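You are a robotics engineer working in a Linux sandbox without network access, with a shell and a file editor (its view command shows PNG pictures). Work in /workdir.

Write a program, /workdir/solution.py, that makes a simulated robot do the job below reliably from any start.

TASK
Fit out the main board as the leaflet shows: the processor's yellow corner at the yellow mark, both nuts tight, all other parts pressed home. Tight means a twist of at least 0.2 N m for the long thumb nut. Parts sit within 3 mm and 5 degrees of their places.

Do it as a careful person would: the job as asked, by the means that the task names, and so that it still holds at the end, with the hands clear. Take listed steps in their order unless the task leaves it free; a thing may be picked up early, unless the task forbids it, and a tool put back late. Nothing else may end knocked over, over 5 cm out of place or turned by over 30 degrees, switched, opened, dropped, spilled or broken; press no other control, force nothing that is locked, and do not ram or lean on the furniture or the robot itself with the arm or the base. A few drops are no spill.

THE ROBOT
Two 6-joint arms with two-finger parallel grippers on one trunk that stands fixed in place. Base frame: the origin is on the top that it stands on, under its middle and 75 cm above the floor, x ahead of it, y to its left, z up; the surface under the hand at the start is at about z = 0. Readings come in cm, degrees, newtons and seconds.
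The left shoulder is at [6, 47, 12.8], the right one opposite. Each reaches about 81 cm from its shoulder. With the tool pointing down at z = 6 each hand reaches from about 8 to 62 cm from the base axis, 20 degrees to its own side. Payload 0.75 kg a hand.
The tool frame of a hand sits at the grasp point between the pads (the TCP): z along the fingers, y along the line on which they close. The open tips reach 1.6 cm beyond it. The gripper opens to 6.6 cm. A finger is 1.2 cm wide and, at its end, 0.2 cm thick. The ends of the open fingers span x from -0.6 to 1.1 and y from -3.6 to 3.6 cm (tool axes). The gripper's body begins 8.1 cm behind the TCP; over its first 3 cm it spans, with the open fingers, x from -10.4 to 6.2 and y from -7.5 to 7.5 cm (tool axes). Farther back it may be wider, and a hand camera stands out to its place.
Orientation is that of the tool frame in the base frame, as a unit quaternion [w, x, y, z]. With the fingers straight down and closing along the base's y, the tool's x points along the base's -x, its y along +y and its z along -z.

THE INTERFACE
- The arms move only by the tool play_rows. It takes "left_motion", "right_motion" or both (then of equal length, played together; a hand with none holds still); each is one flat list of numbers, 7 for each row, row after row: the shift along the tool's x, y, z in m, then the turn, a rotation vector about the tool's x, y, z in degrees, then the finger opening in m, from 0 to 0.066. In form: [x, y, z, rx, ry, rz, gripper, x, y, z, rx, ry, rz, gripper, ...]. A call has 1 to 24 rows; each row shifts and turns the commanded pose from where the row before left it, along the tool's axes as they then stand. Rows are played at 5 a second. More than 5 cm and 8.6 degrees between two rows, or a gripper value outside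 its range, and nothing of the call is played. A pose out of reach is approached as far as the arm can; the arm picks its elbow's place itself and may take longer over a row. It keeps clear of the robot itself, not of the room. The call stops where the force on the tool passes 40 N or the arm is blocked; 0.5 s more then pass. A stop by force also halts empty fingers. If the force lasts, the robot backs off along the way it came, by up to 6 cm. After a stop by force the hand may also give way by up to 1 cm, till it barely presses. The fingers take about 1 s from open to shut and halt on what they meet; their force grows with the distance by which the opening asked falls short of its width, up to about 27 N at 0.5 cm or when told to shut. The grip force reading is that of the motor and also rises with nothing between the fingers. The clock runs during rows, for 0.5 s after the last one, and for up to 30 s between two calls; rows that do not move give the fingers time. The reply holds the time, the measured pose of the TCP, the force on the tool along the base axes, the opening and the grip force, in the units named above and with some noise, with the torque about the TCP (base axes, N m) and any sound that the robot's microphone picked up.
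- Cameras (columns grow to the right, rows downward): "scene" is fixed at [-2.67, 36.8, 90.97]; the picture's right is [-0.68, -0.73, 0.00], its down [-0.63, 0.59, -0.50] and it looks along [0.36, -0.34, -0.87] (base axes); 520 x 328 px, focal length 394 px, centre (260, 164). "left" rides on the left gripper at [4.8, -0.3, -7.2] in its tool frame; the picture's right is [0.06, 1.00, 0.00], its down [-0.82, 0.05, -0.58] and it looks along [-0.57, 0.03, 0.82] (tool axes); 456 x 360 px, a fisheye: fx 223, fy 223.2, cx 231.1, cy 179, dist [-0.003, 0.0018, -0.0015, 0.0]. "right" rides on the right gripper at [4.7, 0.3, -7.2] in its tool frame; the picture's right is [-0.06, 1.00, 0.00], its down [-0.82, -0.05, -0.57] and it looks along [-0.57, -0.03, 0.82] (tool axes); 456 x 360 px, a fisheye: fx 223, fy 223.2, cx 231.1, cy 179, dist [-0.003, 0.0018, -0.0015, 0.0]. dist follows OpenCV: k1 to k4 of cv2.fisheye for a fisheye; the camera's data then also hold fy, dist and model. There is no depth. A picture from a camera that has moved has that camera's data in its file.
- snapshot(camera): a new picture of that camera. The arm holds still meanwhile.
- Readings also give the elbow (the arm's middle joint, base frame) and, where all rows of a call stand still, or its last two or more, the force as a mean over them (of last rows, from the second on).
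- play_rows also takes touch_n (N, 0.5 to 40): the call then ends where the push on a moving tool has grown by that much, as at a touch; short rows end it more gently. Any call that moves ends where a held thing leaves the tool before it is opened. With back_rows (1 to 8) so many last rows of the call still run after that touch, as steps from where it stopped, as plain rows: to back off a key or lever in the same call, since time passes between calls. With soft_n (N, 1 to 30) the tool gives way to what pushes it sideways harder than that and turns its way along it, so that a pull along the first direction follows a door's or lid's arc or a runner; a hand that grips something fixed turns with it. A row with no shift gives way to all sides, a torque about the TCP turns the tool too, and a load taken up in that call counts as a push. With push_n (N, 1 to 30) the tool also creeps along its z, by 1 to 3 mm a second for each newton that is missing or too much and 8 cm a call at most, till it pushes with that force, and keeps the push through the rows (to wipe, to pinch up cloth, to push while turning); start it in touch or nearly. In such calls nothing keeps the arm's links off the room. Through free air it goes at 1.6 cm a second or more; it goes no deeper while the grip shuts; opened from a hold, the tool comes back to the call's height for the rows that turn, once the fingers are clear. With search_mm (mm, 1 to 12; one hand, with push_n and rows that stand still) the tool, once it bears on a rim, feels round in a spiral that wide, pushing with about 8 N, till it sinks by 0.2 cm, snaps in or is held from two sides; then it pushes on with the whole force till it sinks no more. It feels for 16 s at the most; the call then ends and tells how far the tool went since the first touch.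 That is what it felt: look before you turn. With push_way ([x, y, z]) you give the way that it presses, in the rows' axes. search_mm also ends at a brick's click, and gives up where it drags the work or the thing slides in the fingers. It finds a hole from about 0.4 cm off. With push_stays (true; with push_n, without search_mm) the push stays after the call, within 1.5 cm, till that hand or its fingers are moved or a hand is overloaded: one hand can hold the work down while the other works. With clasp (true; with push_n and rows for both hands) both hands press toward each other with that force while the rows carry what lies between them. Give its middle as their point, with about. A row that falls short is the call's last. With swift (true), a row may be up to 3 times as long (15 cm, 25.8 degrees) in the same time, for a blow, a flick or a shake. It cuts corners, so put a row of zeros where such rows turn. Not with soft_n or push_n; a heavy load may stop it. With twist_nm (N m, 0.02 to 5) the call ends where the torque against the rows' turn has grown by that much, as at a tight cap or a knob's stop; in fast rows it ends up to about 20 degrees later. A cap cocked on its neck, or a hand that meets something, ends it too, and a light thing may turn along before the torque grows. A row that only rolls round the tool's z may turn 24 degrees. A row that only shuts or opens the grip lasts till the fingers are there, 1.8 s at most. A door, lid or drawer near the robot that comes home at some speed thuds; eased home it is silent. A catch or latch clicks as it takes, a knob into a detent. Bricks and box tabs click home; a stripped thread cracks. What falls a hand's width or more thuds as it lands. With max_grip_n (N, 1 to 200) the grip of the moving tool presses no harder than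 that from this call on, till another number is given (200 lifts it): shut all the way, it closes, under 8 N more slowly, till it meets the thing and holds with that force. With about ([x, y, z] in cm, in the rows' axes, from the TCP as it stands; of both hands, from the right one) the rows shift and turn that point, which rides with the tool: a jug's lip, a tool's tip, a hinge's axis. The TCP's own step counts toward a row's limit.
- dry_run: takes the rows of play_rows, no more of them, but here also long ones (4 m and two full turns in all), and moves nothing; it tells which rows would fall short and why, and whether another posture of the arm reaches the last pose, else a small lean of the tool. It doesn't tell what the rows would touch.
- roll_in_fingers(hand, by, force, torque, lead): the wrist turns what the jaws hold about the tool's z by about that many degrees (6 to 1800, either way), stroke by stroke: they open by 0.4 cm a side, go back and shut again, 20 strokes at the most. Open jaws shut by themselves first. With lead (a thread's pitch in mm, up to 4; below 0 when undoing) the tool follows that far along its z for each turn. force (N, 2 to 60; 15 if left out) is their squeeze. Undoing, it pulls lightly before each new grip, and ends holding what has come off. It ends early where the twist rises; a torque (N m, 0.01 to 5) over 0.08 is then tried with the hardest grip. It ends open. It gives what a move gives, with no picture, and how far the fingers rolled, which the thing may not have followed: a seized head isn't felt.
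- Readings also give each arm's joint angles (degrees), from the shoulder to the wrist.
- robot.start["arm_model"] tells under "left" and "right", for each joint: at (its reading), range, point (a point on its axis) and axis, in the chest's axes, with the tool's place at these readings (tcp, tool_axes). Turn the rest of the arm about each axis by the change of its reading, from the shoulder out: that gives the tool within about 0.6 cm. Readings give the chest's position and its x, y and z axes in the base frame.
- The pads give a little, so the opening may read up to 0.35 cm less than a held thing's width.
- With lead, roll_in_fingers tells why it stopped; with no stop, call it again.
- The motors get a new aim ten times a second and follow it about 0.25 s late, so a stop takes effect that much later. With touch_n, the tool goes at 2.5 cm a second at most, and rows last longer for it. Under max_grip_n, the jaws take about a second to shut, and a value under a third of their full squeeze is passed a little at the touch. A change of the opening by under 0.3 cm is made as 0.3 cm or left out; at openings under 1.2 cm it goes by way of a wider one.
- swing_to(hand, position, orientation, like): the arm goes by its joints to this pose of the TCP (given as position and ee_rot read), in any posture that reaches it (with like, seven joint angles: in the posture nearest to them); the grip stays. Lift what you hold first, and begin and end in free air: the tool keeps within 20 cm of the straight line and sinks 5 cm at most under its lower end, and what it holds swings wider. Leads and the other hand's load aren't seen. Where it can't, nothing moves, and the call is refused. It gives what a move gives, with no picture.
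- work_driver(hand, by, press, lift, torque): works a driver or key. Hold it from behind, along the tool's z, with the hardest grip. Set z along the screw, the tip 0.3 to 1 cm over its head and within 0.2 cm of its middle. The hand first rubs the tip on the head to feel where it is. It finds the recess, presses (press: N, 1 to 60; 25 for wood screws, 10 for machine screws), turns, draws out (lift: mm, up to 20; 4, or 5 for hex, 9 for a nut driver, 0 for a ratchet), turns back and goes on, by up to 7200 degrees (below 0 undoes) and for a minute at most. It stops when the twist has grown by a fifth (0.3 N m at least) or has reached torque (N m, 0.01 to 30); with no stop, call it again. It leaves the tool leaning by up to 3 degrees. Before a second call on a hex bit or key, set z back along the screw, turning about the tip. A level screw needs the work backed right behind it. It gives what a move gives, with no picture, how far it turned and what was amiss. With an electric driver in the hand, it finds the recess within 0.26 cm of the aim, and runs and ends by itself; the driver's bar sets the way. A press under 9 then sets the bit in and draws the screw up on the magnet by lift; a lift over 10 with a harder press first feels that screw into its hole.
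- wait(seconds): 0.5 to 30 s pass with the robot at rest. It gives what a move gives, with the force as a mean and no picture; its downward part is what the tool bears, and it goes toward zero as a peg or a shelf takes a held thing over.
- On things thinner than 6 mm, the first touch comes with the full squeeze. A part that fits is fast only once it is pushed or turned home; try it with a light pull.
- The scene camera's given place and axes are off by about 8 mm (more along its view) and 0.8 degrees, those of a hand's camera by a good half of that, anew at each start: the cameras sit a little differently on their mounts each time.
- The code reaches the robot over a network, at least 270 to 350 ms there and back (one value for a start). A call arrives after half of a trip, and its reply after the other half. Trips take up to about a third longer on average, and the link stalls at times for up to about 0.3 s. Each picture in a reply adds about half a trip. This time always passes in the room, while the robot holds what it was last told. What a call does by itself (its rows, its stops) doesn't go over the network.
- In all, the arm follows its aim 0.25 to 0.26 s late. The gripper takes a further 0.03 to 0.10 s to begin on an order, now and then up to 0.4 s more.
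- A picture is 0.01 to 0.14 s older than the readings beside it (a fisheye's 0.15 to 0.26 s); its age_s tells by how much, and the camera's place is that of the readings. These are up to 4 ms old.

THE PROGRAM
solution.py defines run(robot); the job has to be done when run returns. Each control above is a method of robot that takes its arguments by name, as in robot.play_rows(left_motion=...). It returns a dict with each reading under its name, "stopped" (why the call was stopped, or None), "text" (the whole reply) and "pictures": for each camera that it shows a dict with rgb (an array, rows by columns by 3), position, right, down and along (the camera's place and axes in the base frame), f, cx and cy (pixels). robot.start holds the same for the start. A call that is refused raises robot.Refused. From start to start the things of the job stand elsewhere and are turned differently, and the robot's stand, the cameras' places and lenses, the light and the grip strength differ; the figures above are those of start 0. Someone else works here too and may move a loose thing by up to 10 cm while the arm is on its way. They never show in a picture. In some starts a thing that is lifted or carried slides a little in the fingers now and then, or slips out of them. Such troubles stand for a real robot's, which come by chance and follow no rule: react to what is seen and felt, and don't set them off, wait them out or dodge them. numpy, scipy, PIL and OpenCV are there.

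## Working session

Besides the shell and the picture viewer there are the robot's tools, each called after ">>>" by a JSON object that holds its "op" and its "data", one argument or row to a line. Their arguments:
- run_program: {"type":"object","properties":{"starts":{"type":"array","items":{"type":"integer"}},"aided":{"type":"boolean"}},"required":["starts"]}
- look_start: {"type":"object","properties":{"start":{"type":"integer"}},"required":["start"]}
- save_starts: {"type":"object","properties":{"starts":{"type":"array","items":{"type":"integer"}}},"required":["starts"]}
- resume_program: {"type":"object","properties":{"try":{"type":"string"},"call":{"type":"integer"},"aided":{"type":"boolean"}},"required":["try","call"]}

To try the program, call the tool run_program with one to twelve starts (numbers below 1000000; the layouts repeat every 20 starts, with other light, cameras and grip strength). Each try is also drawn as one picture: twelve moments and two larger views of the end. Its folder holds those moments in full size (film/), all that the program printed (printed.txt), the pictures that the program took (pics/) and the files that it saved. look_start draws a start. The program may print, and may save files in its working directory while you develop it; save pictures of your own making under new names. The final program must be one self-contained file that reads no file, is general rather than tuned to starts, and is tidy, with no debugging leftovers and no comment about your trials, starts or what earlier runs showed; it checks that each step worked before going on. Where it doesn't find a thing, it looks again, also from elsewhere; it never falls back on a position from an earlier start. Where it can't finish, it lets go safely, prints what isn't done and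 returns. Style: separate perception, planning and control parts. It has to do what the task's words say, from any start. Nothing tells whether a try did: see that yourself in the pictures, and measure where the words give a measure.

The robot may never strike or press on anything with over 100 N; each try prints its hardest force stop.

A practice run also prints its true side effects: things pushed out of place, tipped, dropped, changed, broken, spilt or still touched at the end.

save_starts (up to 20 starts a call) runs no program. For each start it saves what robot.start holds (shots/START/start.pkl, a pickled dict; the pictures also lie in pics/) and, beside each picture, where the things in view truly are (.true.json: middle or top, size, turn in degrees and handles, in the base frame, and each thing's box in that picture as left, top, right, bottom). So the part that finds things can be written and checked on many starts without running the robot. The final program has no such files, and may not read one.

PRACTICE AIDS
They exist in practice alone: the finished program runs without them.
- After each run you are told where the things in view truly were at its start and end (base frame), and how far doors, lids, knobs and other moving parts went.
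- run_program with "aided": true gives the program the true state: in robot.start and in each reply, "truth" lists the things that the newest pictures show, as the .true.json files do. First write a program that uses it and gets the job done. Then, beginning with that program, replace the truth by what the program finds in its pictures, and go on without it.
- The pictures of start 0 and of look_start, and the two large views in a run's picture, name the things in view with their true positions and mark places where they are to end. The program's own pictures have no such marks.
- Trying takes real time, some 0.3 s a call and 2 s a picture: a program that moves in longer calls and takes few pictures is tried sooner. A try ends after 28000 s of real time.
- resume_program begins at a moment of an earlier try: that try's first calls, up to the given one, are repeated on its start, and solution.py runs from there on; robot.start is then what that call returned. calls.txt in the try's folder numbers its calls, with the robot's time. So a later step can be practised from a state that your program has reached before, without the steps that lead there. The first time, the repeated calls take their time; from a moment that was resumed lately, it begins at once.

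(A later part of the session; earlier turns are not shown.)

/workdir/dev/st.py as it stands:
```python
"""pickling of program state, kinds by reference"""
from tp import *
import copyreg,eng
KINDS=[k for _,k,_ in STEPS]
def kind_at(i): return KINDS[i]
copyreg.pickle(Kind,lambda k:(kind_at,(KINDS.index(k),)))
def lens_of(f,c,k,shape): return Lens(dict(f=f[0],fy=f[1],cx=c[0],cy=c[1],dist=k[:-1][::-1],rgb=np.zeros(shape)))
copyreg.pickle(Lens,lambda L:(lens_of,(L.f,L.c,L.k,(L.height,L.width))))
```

```bash
cd /workdir/src; cat j_room.py k_grasps.py l_plan.py
```

```text
# ======================================================================================
# Planning: free space, routes and viewpoints
# ======================================================================================


def hand_points():
    """Points on the hand's skin: place with the fingers shut, the way each moves as they open, and its grade of margin."""
    rows = []
    for back in (0, 0.3, 0.6, 1.0, 1.5, 2.1, 2.8, 3.6, 4.6, 5.8, 7.0, 8.2, 9.2):
        x0, x1, y0, y1 = (np.interp(back, TIP[2] - FINGER[:, 0], FINGER[:, k]) for k in range(1, 5))
        grade = 1 + np.searchsorted([1.2, 3.0, 5.0], back)
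        rows += [(x, s * y, TIP[2] - back, s, grade) for x in np.linspace(x0, x1, 5) for y in (y0, y1) for s in (-1, 1)]
    rows = np.array(rows + [(*point, 0, 5) for point in Solid(HAND_BODY, 2.4).points], np.float32)
    return rows[:, :3], rows[:, 3], rows[:, 4].astype(int)


HAND_POINTS, HAND_SIDES, HAND_GRADES = hand_points()


def skin(poses, openings):
    """The hand's points for an array of tool poses with their openings."""
    poses = poses.astype(np.float32)
    points = HAND_POINTS @ np.swapaxes(poses[:, :3, :3], 1, 2) + poses[:, None, :3, 3]
    half = np.broadcast_to(openings, len(poses)).astype(np.float32) / 2
    return points + (half[:, None] * HAND_SIDES)[..., None] * poses[:, None, :3, 1]


class Room:
    """The heights of what is in the way, widened by several grades of margin."""

    MARGINS = np.array([0, 0.1, 0.2, 0.4, 0.7, 1.2, 1.8, 2.4])

    def __init__(self, scene, without=None):
        levels = [np.maximum(np.maximum(scene.heights(without), scene.clutter), scene.blanket)]
        for step in np.round(np.diff(self.MARGINS) / CELL).astype(int):
            levels.append(cv2.dilate(levels[-1], cv2.getStructuringElement(cv2.MORPH_ELLIPSE, (2 * step + 1,) * 2)))
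        self.levels = np.array(levels)

    def gap(self, points, grades):
        """How high each point is above what lies within its margin."""
        return points[..., 2] - self.levels[(grades, *cell_of(points))]

    def hand_gap(self, poses, openings, wider=0):
        gaps = [(self.gap(skin(poses[k:k + 500], np.broadcast_to(openings, len(poses))[k:k + 500]), HAND_GRADES + wider)
                 - 0.6 * self.MARGINS[HAND_GRADES - 1]).min(1) for k in range(0, len(poses), 500)]
        return np.concatenate(gaps + [[]])

    def in_sight(self, eyes, target, beyond):
        """Whether lines from the eyes to a target stay free till they are within a given distance of it."""
        lines = target + unit(eyes - target)[:, None] * np.linspace(beyond, beyond + 10, 40)[:, None]
        return self.gap(lines, 1).min(1) > 0


def between_postures(path, step=0.03):
    return np.vstack([np.linspace(a, b, 2 + int(np.abs((b - a) * [1, 1, 1, 0.5, 0.5, 0.25]).max() / step))[1:]
                      for a, b in zip(path, path[1:])])


def route(eyes, room, side, start, goal, opening, load=None):
    """Postures that lead from start to goal, with the arm raised at the shoulder as far as is needed.

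    load: the points, in the tool's frame, of what the hand holds."""
    def gaps(postures):
        poses = eyes.tool(side, postures)
        gap = room.hand_gap(poses, opening, 2)
        if load is not None:
            gap = np.minimum(gap, room.gap(load @ np.swapaxes(poses[:, :3, :3], 1, 2) + poses[:, None, :3, 3], 4).min(1))
        return gap

    def lifts(q):
        raised = q - np.radians([0, 2, 4, 7, 11, 16, 23, 32])[:, None] * np.eye(6)[1]
        return list(raised[gaps(raised) > 1.0]) or [raised[-1]]

    best, best_gap = None, -np.inf
    ups, downs = lifts(start), lifts(goal)
    for k in range(max(len(ups), len(downs))):
        up, down = ups[min(k, len(ups) - 1)], downs[min(k, len(downs) - 1)]
        gap = gaps(between_postures([up, down])).min()
        if gap > best_gap:
            best, best_gap = [up, down, goal], gap
        if gap > 1.0:
            break
    return best


def viewpoint(eyes, room, side, start, target, distance, taken, rng, steep=0.6, size=2.0):
    """A posture from which the hand's camera sees the target, near to start and from a way not yet taken, or None."""
    count, mount = 1500, eyes.calibration.mount(side)
    poses = np.tile(np.eye(4), (count, 1, 1))
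    lean = Rotation.from_rotvec(np.c_[rng.normal(0, 0.45, (count, 2)), np.zeros(count)]).as_matrix()
    poses[:, :3, :3] = lean @ about(2, rng.uniform(-np.pi, np.pi, count)) @ DOWN
    sight = unit(np.c_[rng.uniform(-0.2, 0.2, count), rng.uniform(-0.4, -0.1, count), np.ones(count)]) @ mount[:3, :3].T
    ranges = distance * rng.uniform(0.95, 1.35, count)
    poses[:, :3, 3] = target - np.einsum("nij,nj->ni", poses[:, :3, :3], mount[:3, 3] + sight * ranges[:, None])
    postures, cameras = eyes.posture(side, poses), (poses @ mount)[:, :3, 3]
    ways = unit(cameras - target)
    usable = np.flatnonzero((eyes.calibration.chains[side].margin(postures) > 4) & (ways[:, 2] > 0.35))
    usable = usable[(room.hand_gap(poses[usable], WIDEST, 2) > 1.2) & room.in_sight(cameras[usable], target, size)]
    if not len(usable):
        return None
    novelty = np.min([np.linalg.norm(ways - way, axis=1) for way in taken] + [np.full(count, 0.9)], axis=0)
    score = novelty + steep * ways[:, 2] - ranges / distance - 0.08 * np.abs(postures - start).max(1)
    return postures[usable[score[usable].argmax()]]
# ======================================================================================
# Planning: ways to hold a part
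# ======================================================================================

LEEWAY = 0.8
NEAR_TIPS = HAND_GRADES <= 3
PAD = np.array([(x, 0, TIP[2] - back) for x in np.linspace(-0.05, 0.75, 5) for back in np.arange(0.05, 1.5, 0.15)])


@dataclass
class Grasps:
    """Poses of the tool in a part's frame, with the widths between the fingers and what each grasp costs."""
    poses: np.ndarray
    widths: np.ndarray
    costs: np.ndarray

    def __len__(self):
        return len(self.widths)

    def __getitem__(self, index):
        return Grasps(self.poses[index], self.widths[index], self.costs[index])

    def openings(self):
        return np.minimum(self.widths + LEEWAY, WIDEST)

    def turned(self, symmetries):
        """These grasps for each of the part's symmetries, one after the other."""
        count = len(symmetries)
        return Grasps((symmetries[:, None] @ self.poses).reshape(-1, 4, 4), np.tile(self.widths, count), np.tile(self.costs, count))


def clearances(solid, points):
    return solid.clearance(points.reshape(-1, 3)).reshape(points.shape[:-1])


def pad_contact(solid, poses, widths):
    """The share of the worse pad that lies on the part."""
    pads = PAD + np.multiply.outer(np.outer(widths / 2 - 0.1, [-1, 1]), Y)[:, :, None]
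    points = np.einsum("nij,nspj->nspi", poses[:, :3, :3], pads) + poses[:, None, None, :3, 3]
    return (clearances(solid, points) < 0.03).mean(2).min(1)


@functools.cache
def grasps_of(kind):
    rows, tip = [], TIP[2] * Z if kind is NUT else TIP
    for (middle, axis, width), sign, degrees, bite in itertools.product(kind.grips, (-1, 1), range(0, 360, 15), (0, 0.25, 0.55, 0.9)):
        along = turn(axis, degrees) @ (Y if abs(axis[2]) > 0.9 else -Z)
        R = np.c_[np.cross(sign * axis, along), sign * axis, along]
        rows.append((pose(R, middle + bite * along - R @ tip), width))
    poses, widths = (np.array(column) for column in zip(*rows))
    contact = pad_contact(kind.solid, poses, widths)
    free = (clearances(kind.solid, skin(poses, widths + 0.2)) - 0.6 * (HAND_GRADES == 5)).min(1) > 0.07
    costs = 0.25 / (contact + 0.1)
    if kind.rolls() and kind is not NUT:
        sight = unit(TIP - CAMERA_PLACE) @ np.swapaxes(poses[:, :3, :3], 1, 2)
        costs += 1.5 * (sight[:, 2] < -0.7) * (poses[:, 2, 2] > -0.95)
    return Grasps(poses, widths, costs)[free & (contact > 0.07)]


def slips_off(kind, grasps, ways):
    """Whether the opened fingers come off the part without touching it, along the given ways in its frame."""
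    points = skin(grasps.poses, grasps.openings())[:, NEAR_TIPS]
    ways = np.broadcast_to(ways, (len(grasps), 3))[:, None]
    return np.min([clearances(kind.solid, points + d * ways).min(1) for d in (0.25, 0.5, 0.8, 1.2, 1.8, 2.6)], axis=0) > 0.12


def hand_balls(grasps):
    """Middles of balls that cover the hand, in the part's frame, and their radii."""
    rows = []
    for back in (0.35, 1.1, 2.0, 3.1, 4.5, 6.2, 8.2):
        x0, x1, y0, y1 = (np.interp(back, TIP[2] - FINGER[:, 0], FINGER[:, k]) for k in range(1, 5))
        rows += [((x0 + x1) / 2, s * (y0 + y1) / 2, TIP[2] - back, s, 0.55 * (x1 - x0)) for s in (-1, 1)]
    rows += [(0, y, -9, 0, 3.4) for y in (-5.5, 0, 5.5)] + [(0, 0, z, 0, 4.5) for z in (-14, -20)]
    rows = np.array(rows + [(5.3, 0, -8.5, 0, 2), (-9, 0, -12, 0, 3.6), (-5.5, 0, -12.5, 0, 3)], np.float32)
    local = rows[:, :3] + np.outer(grasps.widths / 2 + 0.4, rows[:, 3])[..., None] * Y
    return (local @ np.swapaxes(grasps.poses[:, :3, :3], 1, 2) + grasps.poses[:, None, :3, 3]).astype(np.float32), rows[:, 4]


def hands_gap(first, second):
    """How far apart two hands stay, for pairs of grasps on one part."""
    (a, radii), (b, _) = hand_balls(first), hand_balls(second)
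    squares = (a ** 2).sum(2)[:, :, None] + (b ** 2).sum(2)[:, None] - 2 * a @ np.swapaxes(b, 1, 2)
    return (np.sqrt(np.maximum(squares, 0)) - 1.1 * (radii[:, None] + radii)).min((1, 2))
# ======================================================================================
# Planning: from where a part lies to its seat
# ======================================================================================


def other(side):
    return SIDES[1 - SIDES.index(side)]


def free_spots(room, radius):
    """Level, open places to set a part down on: the best one of each of a few zones."""
    heights, step = room.levels[0, ::5, ::5], 5 * CELL
    x, y = np.meshgrid(*(CORNER[k] + step * np.arange(heights.shape[k]) for k in (0, 1)), indexing="ij")

    def highest(image, reach):
        return cv2.dilate(image, cv2.getStructuringElement(cv2.MORPH_ELLIPSE, (2 * round(reach / step) + 1,) * 2))

    tops = room.levels[3, ::5, ::5]
    level = (highest(tops, radius + 0.5) + highest(-heights, radius + 1.0) < 0.05) & (heights < MAT_TOP + 0.05)
    crowd = sum(np.clip(highest(tops, reach) - heights - 0.5 * (reach - 2), 0, 3) / reach for reach in (2.5, 4, 6, 9))
    spots = []
    for x0, y0 in ((-20, 0), (-17, 20), (-17, -20), (2, 24), (2, -24)):
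        score = np.where(level, crowd + 0.04 * np.hypot(x - x0, y - y0), np.inf)
        best = np.unravel_index(score.argmin(), score.shape)
        spots += [np.array([x[best], y[best], heights[best]])] if score[best] < 2 else []
    return spots


@dataclass
class Move:
    """What to do next: the action, the pose of the part for it, and the hand and grasp that take it there or over."""
    cost: float
    action: str
    site: np.ndarray
    side: str
    grasp: Grasps


class Planner:
    """Finds the cheapest way to a part's seat: straight there, or with changes of grasp on the table or between the hands."""

    STAGING, HANDOVER = 2.0, 3.0

    def __init__(self, eyes, scene, part, seat, whim):
        """whim gives random extra costs, so that a new attempt need not repeat a failed one."""
        self.eyes, self.kind, self.room = eyes, part.kind, Room(scene, part)
        self.seat, self.symmetries, self.grasps = seat, part.kind.symmetries(), grasps_of(part.kind)
        self.own = {side: self.grasps.costs + whim(len(self.grasps)) for side in SIDES}
        self.values = {side: self.own[side] + self.seat_costs(side, self.grasps).min(0) for side in SIDES}
        self.stages, self.takers = [], None

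    def site_costs(self, side, sites, grasps):
        """What it costs to grip or let go at sites that are tilted alike, by site, symmetry and grasp."""
        turned, up, chain = grasps.turned(self.symmetries), sites[0][2, :3], self.eyes.calibration.chains[side]
        costs = np.full((len(sites), len(turned)), np.inf)
        askew = 0.72 if len(sites) == 1 else 0.14 if self.kind.rolls() else 0.25
        usable = np.flatnonzero((turned.poses[:, :3, 2] @ up < -0.45) & (np.abs(turned.poses[:, :3, 1] @ up) < askew))
        usable = usable[slips_off(self.kind, turned[usable], up)] if len(usable) else usable
        tools = np.asarray(sites)[:, None] @ turned.poses[usable]
        margin = np.minimum(*(chain.margin(self.eyes.posture(side, shift(height * Z) @ tools)) for height in (0, 3)))
        i, j = np.nonzero(margin > 1)
        gap = self.room.hand_gap(tools[i, j], turned.openings()[usable[j]])
        i, j, gap = i[gap > 0], j[gap > 0], gap[gap > 0]
        gap = np.minimum(gap, self.room.hand_gap(tools[i, j], turned.widths[usable[j]]))
        cramped = self.room.hand_gap(tools[i, j], turned.openings()[usable[j]], 1) < 0
        lean = np.arccos(-tools[i, j, 2, 2].clip(-1, 1)) ** 2 + 4 * tools[i, j, 2, 1] ** 2
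        cost = 1.5 * np.exp(-margin[i, j] / 7) + 0.8 * (1 - gap / 0.2).clip(0) + 0.7 * cramped + 0.4 * lean
        costs[i, usable[j]] = np.where(gap > 0, cost, np.inf)
        return costs.reshape(len(sites), len(self.symmetries), len(grasps))

    def seat_costs(self, side, grasps):
        """What it costs to put the part in, by symmetry and grasp. Pressing does the last of the way."""
        lean = np.degrees(np.arccos(-grasps.poses[:, 2, 2].clip(-1, 1)))
        tips = grasps.poses[:, :3, :3] @ TIP + grasps.poses[:, :3, 3]
        costs = 1.0 * (lean / 45) ** 2 + 0.3 * np.linalg.norm(tips[:, :2], axis=1) + 4 * grasps.poses[:, 2, 1] ** 2
        if self.kind is NUT:
            costs = np.where((lean < 8) & (grasps.widths > 2), costs, np.inf)
        deep, shallow = (self.site_costs(side, [shift(lift * Z) @ self.seat], grasps)[0] for lift in (0.0, 0.25))
        return costs + np.minimum(deep, shallow + 0.4)

    def meetings(self, side, givers):
        """Costs and poses of the part for handing it over in the air, by giver and taker."""
        takers, first = self.takers, SIDES.index(side)
        cosine = givers.poses[:, :3, 2] @ takers.poses[:, :3, 2].T
        costs, sites = np.full(cosine.shape, np.inf), np.zeros(cosine.shape + (4, 4), np.float32)
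        i, j = np.nonzero((cosine < 0.3) & (cosine > -0.6) & slips_off(self.kind, givers, -givers.poses[:, :3, 2])[:, None])
        gap = np.concatenate([hands_gap(givers[i[k:k + 2000]], takers[j[k:k + 2000]]) for k in range(0, len(i), 2000)] + [[]])
        i, j, gap = i[gap > 0.1], j[gap > 0.1], gap[gap > 0.1]
        a, b = givers.poses[i, :3, 2], takers.poses[j, :3, 2]
        up, left = -unit(a + b), unit(b - a) * (1 - 2 * first)
        axes = np.stack([np.cross(left, up), left, up], 1)
        for pitch, roll in itertools.product((0, -25), (0, -18, 18)):
            M = np.tile(np.eye(4), (len(i), 1, 1))
            M[:, :3, :3] = turn(Y, pitch) @ turn(X, roll) @ axes
            M[:, :3, 3] = np.array([28, 0, 19]) - M[:, :3, :3] @ self.kind.middle()
            M = self.eyes.calibration.base() @ M
            margin = np.minimum(*(self.eyes.calibration.chains[s].margin(self.eyes.posture(s, M @ G))
                                  for s, G in ((side, givers.poses[i]), (other(side), takers.poses[j]))))
            cost = np.where(margin > 10, self.HANDOVER + 3 * np.exp(-margin / 10) + (1 - gap / 0.8).clip(0), np.inf)
            better = cost < costs[i, j]
            costs[i[better], j[better]], sites[i[better], j[better]] = cost[better], M[better]
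        return costs, sites

    def widen(self):
        """Takes changes of grasp into the reckoning."""
        kind, grasps = self.kind, self.grasps
        spots = free_spots(self.room, np.linalg.norm(kind.solid.high - kind.middle()))
        for rest in kind.rests if spots else []:
            sites = np.array([shift(spot) @ pose(turn(Z, yaw)) @ rest for spot in spots
                              for yaw in range(0, 360 // (kind.turns if abs(rest[2, 2]) > 0.99 else 1), 45)])
            self.stages.append((sites, self.STAGING + (0.15 / kind.firmness(rest[:3, :3])) ** 2 * (not kind.rolls()), None))
        tables = [{side: self.site_costs(side, sites, grasps).min(1) for side in SIDES} for sites, _, _ in self.stages]
        square = np.abs(grasps.poses[:, :3, 2]).max(1) > 0.99
        self.taking = np.flatnonzero(square & slips_off(kind, grasps, -grasps.poses[:, :3, 2]) & (grasps.costs < 1.5))
        some = self.symmetries[::max(1, kind.turns // 4)]
        self.takers, self.taking = grasps[self.taking].turned(some), np.tile(self.taking, len(some))
        pairs = {side: self.meetings(side, grasps)[0] for side in SIDES}
        for _ in range(3):
            self.stages = [(sites, cost, np.min([(table[s] + self.values[s]).min(1) for s in SIDES], axis=0))
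                           for (sites, cost, _), table in zip(self.stages, tables)]
            for side in SIDES:
                ways = [(table[side] + onward[:, None]).min(0) + cost for (_, cost, onward), table in zip(self.stages, tables)]
                ways.append((pairs[side] + self.values[other(side)][self.taking]).min(1, initial=np.inf))
                self.values[side] = np.minimum(self.values[side], self.own[side] + np.min(ways, axis=0))

    def best(self, moves, good):
        """The cheapest of the moves that a function lists, looking at changes of grasp only if none is good."""
        move = min(moves(), key=lambda m: m.cost)
        if move.cost > good and self.takers is None:
            self.widen()
            move = min(moves(), key=lambda m: m.cost)
        return move if np.isfinite(move.cost) else None

    def pick(self, site):
        """How to take up the part where it lies."""
        tables = {side: self.site_costs(side, [site], self.grasps)[0] for side in SIDES}

        def moves():
            for side in SIDES:
                total = tables[side] + self.values[side]
                s, g = np.unravel_index(total.argmin(), total.shape)
                yield Move(total[s, g], "pick", site @ self.symmetries[s], side, self.grasps[[g]])

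        return self.best(moves, 5.0)

    def onward(self, side, grasp, misses):
        """What to do with the part when it is held so, and has missed its seat so often."""
        def moves():
            costs = self.seat_costs(side, grasp)[:, 0] + misses ** 2
            yield Move(costs.min(), "seat", self.seat @ self.symmetries[costs.argmin()], side, grasp)
            for sites, cost, values in self.stages:
                total = self.site_costs(side, sites, grasp)[..., 0] + values[:, None] + cost
                k, s = np.unravel_index(total.argmin(), total.shape)
                yield Move(total[k, s], "stage", sites[k] @ self.symmetries[s], side, grasp)
            if self.takers is not None and len(self.takers):
                costs, sites = self.meetings(side, grasp)
                total = costs[0] + self.values[other(side)][self.taking]
                k = total.argmin()
                yield Move(total[k], "hand over", sites[0, k].astype(float), other(side), self.takers[[k]])

        return self.best(moves, 4.5)
```

```bash
cd /workdir/dev; cat h.py lg.sh sheet.py ed.py eng.py
```

```text
"""harness: logging proxy, checkpoints"""
from st import *
import eng, traceback
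LOG=open('log.txt','a',buffering=1)
def log(*a): print(*a,file=LOG)
CUR={}
class Proxy:
    def __init__(s,robot,n=0): s.r=robot; s.n=n; s.start=robot.start; s.Refused=robot.Refused; s.t=0
    def __getattr__(s,name):
        f=getattr(s.r,name)
        def g(**k):
            t0=time.time(); r=f(**k); CUR[name]=CUR.get(name,0)+time.time()-t0; s.n+=1; s.truth=r.get('truth') or getattr(s,'truth',None); s.last=r; s.t=r.get('time_s',s.t)
            o={a:(len(b)//7 if a.endswith('motion') else b) for a,b in k.items() if a!='push_way'}
            extra=[l for l in r['text'].split('\n') if l.strip() and 'joints allow' not in l and not l.startswith('stopped') and not any(l.startswith(p) for p in ('time_s','left_','right_','chest','stops so far','stopped in'))] if name!='snapshot' else []
            if extra or r.get('stopped') or (len(k)>1 and name!='swing_to'): log(f'   [{s.n}] {name} {o} {(r.get("stopped") or "").replace("the commanded pose is now the measured one","SYNC")} ',' / '.join(extra)[:400])
            return r
        return g
def checkpoint(W,name,**extra):
    r=W.robot; W.robot=None
    for a in W.arms.values(): a.robot=None; a.reply={k:v for k,v in a.reply.items() if k not in('pictures',)}
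    pickle.dump((W,r.n,extra),open(f'cp_{name}.pkl','wb')); log('CHECKPOINT',name,'call',r.n)
    W.robot=r
    for a in W.arms.values(): a.robot=r
def restore(robot,path):
    W,n,extra=pickle.load(open(path,'rb')); W.robot=Proxy(robot,n)
    for a in W.arms.values(): a.robot=W.robot
    return W,extra
def desc(m):
    T=m.site@m.grasp.poses[0]; return f"{m.action[:5]} {m.side[0]} w{m.grasp.widths[0]:.1f} t{np.degrees(np.arccos(-T[2,2])):.0f}{'lo' if T[2,0]<-0.2 else ''} c{m.cost:.1f}"+(f" @{m.site[0,3]:.0f},{m.site[1,3]:.0f} up{m.site[2,:3].round(1).tolist()}" if m.action=='stage' else '')
def fmt(d): return '[%.2f %.2f %.2f | %.1f %.1f %.1f]'%(*d[:3],*np.degrees(d[3:]))
SHOTS=[]
def shot(W,view,part,label):
    SHOTS.append((overlay(view,[(part.kind.solid,part.pose)],surroundings(W.scene,part),2,part.middle(),75 if part.kind.solid.radius<4.5 else 130)[::1],label))
    ims=[cv2.resize(i,(300,300),interpolation=cv2.INTER_AREA) for i,_ in SHOTS[-1:]]; im=ims[0].copy(); cv2.putText(im,f'{W.robot.n} {label}',(3,13),0,0.45,(255,0,0),1)
    os.makedirs('shots',exist_ok=True); cv2.imwrite(f'shots/{W.robot.n:04d}.png',im[...,::-1]); SHOTS.clear()
_look=Body.look
def look2(self,side):
    v=_look(self,side); CUR['view']=v; CUR['W']=self; return v
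Body.look=look2
_confirm=eng.confirm
def tr(W,part):
    T=getattr(W.robot,'truth',None)
    if not T or 'o' not in CUR: return ''
    T=T['things'] if isinstance(T,dict) else T
    c=[t for t in T if KIND.get(NAMES.get(t['name'])) is part.kind]
    if not c: return 'T-'
    t=min(c,key=lambda t:np.linalg.norm(np.array(t['centre'])-CUR['o']-part.middle())); d=part.middle()-np.array(t['centre'])+CUR['o']
    return 'T err[%.2f %.2f %.2f] yaw %d/%.0f tilt %d/%.0f'%(*d,t['yaw'],np.degrees(np.arctan2(part.pose[1,0],part.pose[0,0])),t['tilt'],np.degrees(np.arccos(min(1,part.pose[2,2]))))
START=int(os.getcwd().split('start')[-1]) if 'start' in os.getcwd() else 0
CUR['o']=np.array([37.5,3+{4:-5,5:-5,12:-10,14:-10,17:-10,19:-10,18:10}.get(START%20,0),0])
def confirm2(scene,part,view):
    M=part.pose; r=_confirm(scene,part,view); log('  confirm',r,part.sure,'located',view.located,fmt(difference(part.pose,M)),tr(CUR['W'],part)); shot(CUR['W'],view,part,'confirm'); return r
eng.confirm=confirm=confirm2
_update=Hold.update
def update2(self,scene,view,tool):
    r=_update(self,scene,view,tool); log(f'  held {r} sup {self.fit.support:.2f} n {self.fit.count} located {view.located}',fmt(self.change) if r else '',f'w {CUR["W"].arms[self.side].width:.2f}',tr(CUR['W'],self.part)); shot(CUR['W'],view,self.part,'held'); return r
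Hold.update=update2
_glide=Body.glide
def glide2(self,side,M,*a,**k):
    _glide(self,side,M,*a,**k); log(f'   glide {self.robot.n} err',fmt(difference(self.tool(side),M)),'F',self.arms[side].force)
Body.glide=glide2

def observe(W,side,target,label,n=1,dist=13,half=2.5,taken=None):
    taken=[] if taken is None else taken; ims=[]
    for i in range(n):
        g=viewpoint(W.eyes,W.room(),side,W.arms[side].q,np.array(target,float),dist,taken,W.rng,-0.5,2.0)
        W.swing(side,g); v=W.look(side); taken.append(unit(v.pose[:3,3]-target)); snap(W,v,target,label,half)
def snap(W,v,target,label,half=2.5):
    im=np.clip(look(v,target,half,300),0,255).astype(np.uint8); cv2.putText(im,f'{W.robot.n} {label}',(3,13),0,0.45,(255,0,0),1)
    os.makedirs('shots',exist_ok=True); cv2.imwrite(f'shots/{W.robot.n:04d}.png',im[...,::-1])

def wrap(cls,name,before=None,after=None):
    f=getattr(cls,name)
    def g(self,*a,**k):
        if before: before(self,*a,**k)
        r=f(self,*a,**k)
        if after: after(self,r,*a,**k)
        return r
    setattr(cls,name,g)
for _n in ('pick','stage','hand_over','put_in'): wrap(Hands,_n,lambda W,*a:(log(' >',W.robot.n,desc(a[-1])),CUR.update(site=a[-1].site,W=W)))
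def _held(): W=CUR['W']; return fmt(difference(W.hold.carried(W.tool(W.hold.side)),CUR['site'])) if W.hold else ''
wrap(Arm,'seek',lambda A,*a,**k:log('   seek from',_held()),lambda A,r,*a,**k:log('   sought to',_held(),r))
wrap(Arm,'bear',None,lambda A,r,g,f:log('   bore',f,'to',_held(),r))
wrap(Arm,'spin',None,lambda A,r,*a,**k:log('   spun',r,'q6 %.0f'%np.degrees(A.q[5]),'e %.2f'%np.degrees(A.aim[5]-A.q[5]),(CUR['W'].tool(A.side)[:3,3]-CUR['site'][:3,3]).round(2),'w',A.width,A.force,A.reply[A.side+'_ft_torque']))
wrap(Body,'locate',lambda W,p:None if p.sure else log(' > locate',W.robot.n,p.place),lambda W,r,p:log('  at',p.middle().round(2),'up',p.pose[2,:3].round(2),p.sure))
SL=[]
_follow=Arm.follow
def follow2(A,path,*a,**k):
    q0=A.q.copy(); r=_follow(A,path,*a,**k)
    if r:
        with open('follow.pkl','ab') as f: pickle.dump((A.robot.n,A.side,q0,np.array(path[-2:]),A.aim.copy(),A.q.copy(),A.bias.copy(),A.chain.load(A.q)),f)
    return r
Arm.follow=follow2
eng.print=lambda *a:log('!!',CUR['W'].robot.n,*a)
def steps(W,names=None,first=0):
    for i,(n,k,s) in enumerate(STEPS):
        if i<first or (names and i not in names): continue
        log('STEP',i,n,'call',W.robot.n,'t',W.robot.t,time.strftime('%H:%M:%S'),'cpu %.0f rows %.0f snap %.0f'%(time.process_time(),CUR.get('play_rows',0),CUR.get('snapshot',0))); checkpoint(W,str(i))
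        if not W.install(n,k,shift(s)):
            log('FAILED',n); break
def guarded(f):
    def run(robot):
        try: f(robot)
        except Exception: log(traceback.format_exc())
    return run
#!/bin/bash
# usage: lg.sh RUN [all]
f=$(ls -d /workdir/runs/$1*|head -1)/log.txt
if [ -z "$2" ]; then grep -v "^   glide\|^CHECKPOINT" $f; else grep -v "^CHECKPOINT" $f; fi | sed -e "s/stopped in row [0-9]* ([a-z]* hand): //; s/it sank and bears again, or is held from two sides/SANK/; s/the [a-z]* tool went since the first touch/went/; s/play_rows //; s/'[a-z]*_motion': [0-9]*, //; s/located True//; s/True sup//; s/'//g" | cut -c1-${W:-170}
import sys,glob,cv2,numpy as np
from show import grid
run=glob.glob(f'/workdir/runs/{sys.argv[1]}*')[0]; a,b=(int(sys.argv[2]),int(sys.argv[3])) if len(sys.argv)>2 else (0,9999)
fs=[f for f in sorted(glob.glob(run+'/shots/*.png')) if a<=int(f[-8:-4])<=b][:24]
grid([cv2.imread(f)[...,::-1] for f in fs],min(6,len(fs)),'a',labels=['']*99)
def sub(f,a,b):
    f='/workdir/src/'+f if not f.startswith('/') else f
    s=open(f).read(); assert s.count(a)>=1,(f,a); open(f,'w').write(s.replace(a,b))
"""exec the src pieces into this namespace, plus dev helpers"""
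import glob as _g, pickle, sys, time, os
os.environ.setdefault('OPENBLAS_NUM_THREADS','1'); os.environ.setdefault('OMP_NUM_THREADS','1')
for _f in sorted(_g.glob('/workdir/src/[a-z]_*.py')): exec(compile(open(_f).read(),_f,'exec'))
sys.path.insert(0,'/workdir/dev')
from show import grid, load, snaps
np.set_printoptions(precision=3,suppress=True,linewidth=170)
def overlay(view,bodies,others=[],scale=3,centre=None,half=60,cols=[(255,0,0),(0,255,0),(255,0,255),(0,255,255)]):
    im=np.clip(view.rgb*view.gain,0,255).astype(np.uint8); o=np.zeros(2)
    if centre is not None:
        c=view.project(np.array(centre,float)) if len(centre)==3 else np.array(centre); o=np.round(c)-half
        im=cv2.warpAffine(im,np.array([[1,0,-o[0]],[0,1,-o[1]]],float),(2*half,2*half))
    im=cv2.resize(im,None,fx=scale,fy=scale,interpolation=cv2.INTER_CUBIC)
    for k,(s,M) in enumerate(bodies):
        e=visible_edges(view,s,M,others+[b for j,b in enumerate(bodies) if j!=k]); uv=(view.project(apply(M,s.points[e.index]))-o+0.5)*scale-0.5
        for u,v in np.round(uv).astype(int):
            if 0<=u<im.shape[1]-1 and 0<=v<im.shape[0]-1: im[v:v+1+(scale>2),u:u+1+(scale>2)]=cols[k%len(cols)]
    return im
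def fit_shape(build,P,obs,free,iters=(3,2,2,1.5,1.5),sig=0.1,pose_info=None,spacing=0.15):
    """obs: list of [views, M, others]; poses refined too. P dict is updated."""
    P0=dict(P)
    for reach in iters:
        S=Solid(build(P),spacing); D=[]
        for k in free:
            c=np.vstack([p.corners for p in build({**P,k:P[k]+0.001})]); d=(c-S.corners)/0.001
            D.append(d[S.ends[:,0]]*(1-S.share)+d[S.ends[:,1]]*S.share)
        D=np.array(D); n=len(free); H=np.eye(n)/sig**2; g=np.array([P0[k]-P[k] for k in free])/sig**2; rs=[]
        for ob in obs:
            views,M,others=ob[:3]
            if pose_info is not None: M=ob[1]=fit_pose(views,S,M,others,pose_info,(reach,reach)).pose
            Hl=np.zeros((n+6,n+6)); gl=np.zeros(n+6)
            for v in views:
                e=visible_edges(v,S,M,others); pts,gr,off,w=measure_edges(v,S,M,e,reach)
                J=np.hstack([np.einsum('knc,nc->nk',D[:,e.index],gr@M[:3,:3]),gr,np.cross(pts-M[:3,3],gr)])
                w=w/(1+(off/(0.4*reach))**2)**2/0.49; Hl+=J.T@(J*w[:,None]); gl+=J.T@(w*off); rs.append(np.abs(off[w>0.1]))
            A=Hl[n:,n:]+(pose_info if pose_info is not None else np.eye(6)*1e12)
            H+=Hl[:n,:n]-Hl[:n,n:]@np.linalg.solve(A,Hl[n:,:n]); g+=gl[:n]-Hl[:n,n:]@np.linalg.solve(A,gl[n:])
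        st=np.linalg.solve(H,g)
        for k,s in zip(free,st): P[k]=P[k]+1.3*s
    sd=np.sqrt(np.diag(np.linalg.inv(H)))
    print('med px',np.median(np.concatenate(rs)).round(3),' '.join(f'{k}={P[k]:.3f}'+('?' if s>0.02 else '') for k,s in zip(free,sd)))
    return P
def ortho(views,x0,x1,y0,y1,z,cell=0.05,ticks=2,best=True):
    """rows: x from x1 (top) down to x0; columns y from y1 (left) to y0"""
    xs=np.arange(x1,x0,-cell); ys=np.arange(y1,y0,-cell); P=np.dstack(np.meshgrid(xs,ys,[z],indexing='ij')); out=np.zeros(P.shape,np.float32); sc=np.full(P.shape[:2],-1e9)
    for v in views:
        uv=v.project(P); d=v.pose[:3,3]-P; r=np.linalg.norm(d,axis=-1); s=np.where(v.shows(uv),(d[...,2]/r)**4/r,-1e9); m=s>sc
        out[m]=v.gain*cv2.remap(v.rgb,uv[...,0].astype(np.float32),uv[...,1].astype(np.float32),cv2.INTER_CUBIC)[m]; sc[m]=s[m]
    out=np.clip(out,0,255).astype(np.uint8)
    for x in np.arange(np.ceil(x0/ticks)*ticks,x1,ticks):
        r=int(round((x1-x)/cell)); cv2.putText(out,f'{x:g}',(0,r+4),0,0.4,(255,0,0),1)
        for y in np.arange(np.ceil(y0/ticks)*ticks,y1,ticks):
            c=int(round((y1-y)/cell)); out[max(r-1,0):r+1,max(c-1,0):c+1]=(255,0,0)
    for y in np.arange(np.ceil(y0/ticks)*ticks,y1,ticks): cv2.putText(out,f'{y:g}',(int((y1-y)/cell)-8,out.shape[0]-3),0,0.4,(255,0,0),1)
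    return out
def save(im,name): cv2.imwrite(f'/workdir/v/{name}.png',np.clip(im,0,255).astype(np.uint8)[...,::-1])
def look(v,c,half=2.0,n=240,up=(0,0,1)):
    c=np.asarray(c,float); a=unit(c-v.pose[:3,3]); u=np.array(up,float)
    if abs(a@u)>0.97: u=np.array([1.,0,0])
    r=unit(np.cross(a,u)); d=np.cross(a,r); g=np.linspace(-half,half,n)
    uv=v.project(c+g[None,:,None]*r+g[:,None,None]*d).astype(np.float32)
    return v.gain*cv2.remap(v.rgb,uv[...,0],uv[...,1],cv2.INTER_CUBIC)
def dump_views(B,name):
    L=B.eyes.lenses
    pickle.dump(dict(lens={s:dict(f=L[s].f[0],fy=L[s].f[1],cx=L[s].c[0],cy=L[s].c[1],dist=L[s].k[:-1][::-1]) for s in SIDES},
      views=[('left' if v.lens is L['left'] else 'right',v.rgb.astype(np.float16),v.pose,np.packbits(v.free),v.located) for v in B.views],cal=(B.eyes.calibration.x,B.eyes.calibration.stand,B.eyes.calibration.mounts,B.eyes.calibration.records)),open(name,'wb'))
def load_views(name):
    D=pickle.load(open(name,'rb')); L={s:Lens({**D['lens'][s],'rgb':D['views'][0][1]}) for s in SIDES}; V=[]
    for s,rgb,M,fr,loc in D['views']:
        v=View(rgb.astype(np.float32),L[s],M,np.unpackbits(fr).reshape(rgb.shape[:2])>0,loc); v.side=s; V.append(v)
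    return V,D
```

```bash
cd /workdir; W=220 dev/lg.sh 019 all; grep CHECKPOINT runs/019_start1/log.txt; ls runs/019_start1; tail -30 runs/019_start1/calls.txt | cut -c1-200
```

```text
STEP 10 first nut call 74 t 0 13:39:13 cpu 0 rows 0 snap 0
  at [  0.54 -20.32   1.82] up [0.69 0.7  0.18] True
 > 74 pick r w2.4 t19 c4.4
  confirm True True  [-0.02 0.03 -0.01 | 1.1 0.8 -0.4] T err[0.03 -0.01 0.01] yaw -148/-58 tilt 80/79
   glide 77 err [0.00 -0.03 0.08 | -0.1 -0.0 0.3] F [2.  2.2 5. ]
   glide 78 err [0.00 -0.03 0.06 | 0.0 -0.0 0.2] F [2.1 2.3 5. ]
   glide 79 err [0.03 -0.01 0.09 | 0.0 -0.0 0.2] F [2.4 2.2 5.2]
   glide 80 err [0.02 -0.02 0.05 | -0.1 0.1 0.2] F [1.7 2.1 4.6]
   glide 82 err [0.06 -0.05 -0.18 | -0.0 0.1 0.1] F [ 0.3  0.7 -9.2]
  held  0.91 n 67  [-0.01 -0.01 -0.02 | 3.2 1.2 1.8] w 2.22 T err[0.01 0.00 -0.09] yaw -146/-58 tilt 80/81
 > 83 stage r w2.4 t61lo c3.9 @-21,19 up[-0.0, 0.0, 1.0]
  held  0.58 n 64  [-0.07 0.01 -0.01 | 0.3 -0.5 0.8] w 2.22 T err[-0.01 -0.09 -0.06] yaw -57/30 tilt 1/1
   glide 86 err [0.29 -0.18 -0.54 | -0.5 0.1 -0.2] F [ -6.2 -13.9   2. ]
   glide 87 err [0.20 -0.05 0.06 | -0.1 0.5 -0.3] F [ -9.5 -23.    5. ]
   glide 89 err [0.05 0.10 0.11 | 0.1 -0.0 -0.0] F [ 3.7 10.1 -7.5]
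  confirm True True  [-0.06 0.08 0.04 | 0.4 -0.5 -0.9] T err[-0.09 -0.09 -0.04] yaw -57/29 tilt 0/0
  at [-20.89  19.01   1.86] up [0.   0.01 1.  ] True
 > 90 pick l w2.4 t0 c1.0
  confirm True True  [-0.01 0.02 -0.01 | -0.1 0.0 -0.2] T err[-0.10 -0.07 -0.05] yaw -57/-151 tilt 0/0
   glide 94 err [-0.03 0.06 0.06 | -0.4 -0.2 0.1] F [ 1.2 -1.8  6. ]
   glide 95 err [-0.01 -0.02 -0.04 | -0.1 0.0 0.1] F [ 0.8 -1.6  5.2]
   glide 96 err [-0.06 0.02 -0.07 | 0.2 0.1 -0.2] F [ 1.2 -1.7  6.4]
   glide 98 err [-0.03 0.14 -0.16 | 0.3 0.1 -0.0] F [ 1.8 -2.8 -6.2]
  held  0.72 n 58  [0.01 0.01 0.01 | -0.1 0.2 -7.2] w 2.22 T err[0.08 -0.02 -0.03] yaw -59/-144 tilt 1/1
 > 99 seat l w2.4 t0 c0.2
  held  0.60 n 58  [0.01 -0.00 0.00 | -0.0 0.0 -0.2] w 2.22 T err[0.08 0.10 -0.02] yaw -64/-150 tilt 1/1
   glide 102 err [-0.06 -0.07 -0.07 | -0.0 0.2 0.0] F [ 19.8 -26.3   2.2]
   seek from [-0.07 -0.07 1.20 | -0.0 0.2 0.0]
   [103] {push_n: 9, search_mm: 3}   went: [0.09, -0.18, -0.65]
   sought to [0.20 -0.35 0.04 | -4.0 -2.0 0.7] False
   glide 105 err [0.02 -0.10 0.05 | -0.4 -0.2 -0.2] F [-13.   14.6  -4.2]
   [106] {twist_nm: 0.3}   
   spun True q6 166 e 0.63 [-0.16  0.12  3.69] w 2.06 [-5.7  6.9  1.8] [-0.03, -0.24, 0.05]
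   spun True q6 -166 e -0.26 [-0.05 -0.01  3.68] w 3.16 [-7.4  9.5  0. ] [-0.25, -0.11, -0.01]
   glide 108 err [-0.11 0.11 0.19 | 0.2 0.1 0.2] F [-1.4  1.7 -7.3]
   [109] {twist_nm: 0.3}   
   spun True q6 166 e 0.53 [-0.12  0.09  4.62] w 2.36 [-14.2  18.4 -12.2] [-0.42, -0.17, 0.06]
   spun True q6 -166 e -0.11 [ 0.   -0.01  5.01] w 3.16 [ 13.6 -17.5   0.7] [0.29, 0.25, -0.01]
   glide 111 err [-0.04 0.06 -0.06 | 0.1 0.0 0.4] F [-0.5  2.   3.5]
   [112] {twist_nm: 0.3}   
   spun True q6 166 e 0.39 [0.03 0.02 4.11] w 2.24 [ 1.3 -2.   2.1] [0.07, 0.19, 0.05]
   spun True q6 -166 e -0.18 [-0.08  0.2   3.95] w 3.24 [ 1.4 -1.   2.3] [0.3, 0.22, -0.01]
   glide 114 err [0.14 0.11 0.12 | -0.1 -0.3 0.2] F [ 7.3 -8.9 -2.9]
   [115] {twist_nm: 0.3}   
   spun True q6 166 e 0.60 [ 0.05 -0.03  4.54] w 2.2 [-11.   15.7  -9.9] [-0.35, -0.26, 0.05]
   spun True q6 -166 e -0.45 [ 0.13 -0.15  5.05] w 3.2 [-1.1  1.8 -5.6] [-0.23, -0.3, -0.02]
   glide 117 err [-0.04 -0.10 0.00 | -0.3 0.0 0.4] F [ 0.6 -2.2  4.9]
   [118] {twist_nm: 0.3}   
   spun True q6 166 e 0.22 [ 0.04 -0.02  4.21] w 2.36 [  8.6 -10.2  10.2] [0.47, 0.14, 0.01]
   spun True q6 -166 e -0.23 [-0.11 -0.04  3.89] w 3.16 [ 7.3 -9.7  4. ] [0.33, 0.25, 0.01]
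   glide 120 err [-0.02 0.05 -0.20 | 0.2 0.1 0.0] F [ 7.4 -9.6 -4.1]
   [121] {twist_nm: 0.3}   
   spun True q6 166 e 0.45 [-0.02  0.09  4.22] w 2.24 [ 12.4 -16.9  -0.2] [0.32, 0.26, 0.06]
   spun True q6 -166 e -0.23 [ 0.04 -0.01  4.55] w 3.22 [ 14.7 -19.    0.8] [0.4, 0.17, 0.02]
   glide 123 err [0.02 0.03 -0.30 | 0.1 0.0 0.0] F [-11.4  14.6  -2.7]
   [124] {twist_nm: 0.3}   
   spun True q6 166 e 0.25 [ 0.09 -0.04  4.02] w 2.2 [-10.7  14.2  -1.3] [-0.16, -0.41, 0.03]
   spun True q6 -166 e -0.38 [0.07 0.13 3.95] w 3.2 [-13.6  17.8  -3.4] [-0.26, -0.27, -0.07]
   glide 126 err [0.16 -0.12 0.26 | -0.4 -0.3 0.5] F [ 4.6 -6.3 -3.9]
   [127] {twist_nm: 0.3} the held thing left the tool; SYNC  
   spun False q6 -104 e 0.00 [-0.96 -0.99  4.93] w 0.0 [ 5.3 -8.2  1.9] [0.01, -0.09, 0.01]
   glide 129 err [0.04 0.02 0.68 | -0.2 -0.4 0.1] F [-12.6  17.1  -7.5]
  confirm False False  [0.00 0.00 0.00 | 0.0 0.0 0.0] T err[-0.83 -1.05 1.07] yaw -72/-35 tilt 0/1
!! 130 first nut: the part is not in its seat
FAILED first nut
cpu 18.779003194 233.52744364738464 14.63484501838684
CHECKPOINT 10 call 74
CHECKPOINT screw call 104
CHECKPOINT screwed call 127
calls.txt
cp_10.pkl
cp_screw.pkl
cp_screwed.pkl
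film
film.png
follow.pkl
log.txt
pics
printed.txt
shots
solution.py
101 232.2 s snapshot
102 234.7 s play_rows
103 253.2 s play_rows
104 254.2 s swing_to
105 256.2 s play_rows
106 259.3 s play_rows
107 264.6 s play_rows
108 266.8 s play_rows
109 271.7 s play_rows
110 276.5 s play_rows
111 278.4 s play_rows
112 283.3 s play_rows
113 288.2 s play_rows
114 290.0 s play_rows
115 294.9 s play_rows
116 299.8 s play_rows
117 301.8 s play_rows
118 306.8 s play_rows
119 312.1 s play_rows
120 314.1 s play_rows
121 319.0 s play_rows
122 324.3 s play_rows
123 326.0 s play_rows
124 330.9 s play_rows
125 336.2 s play_rows
126 338.2 s play_rows
127 340.8 s play_rows
128 342.5 s play_rows
129 344.6 s play_rows
130 345.0 s snapshot
```

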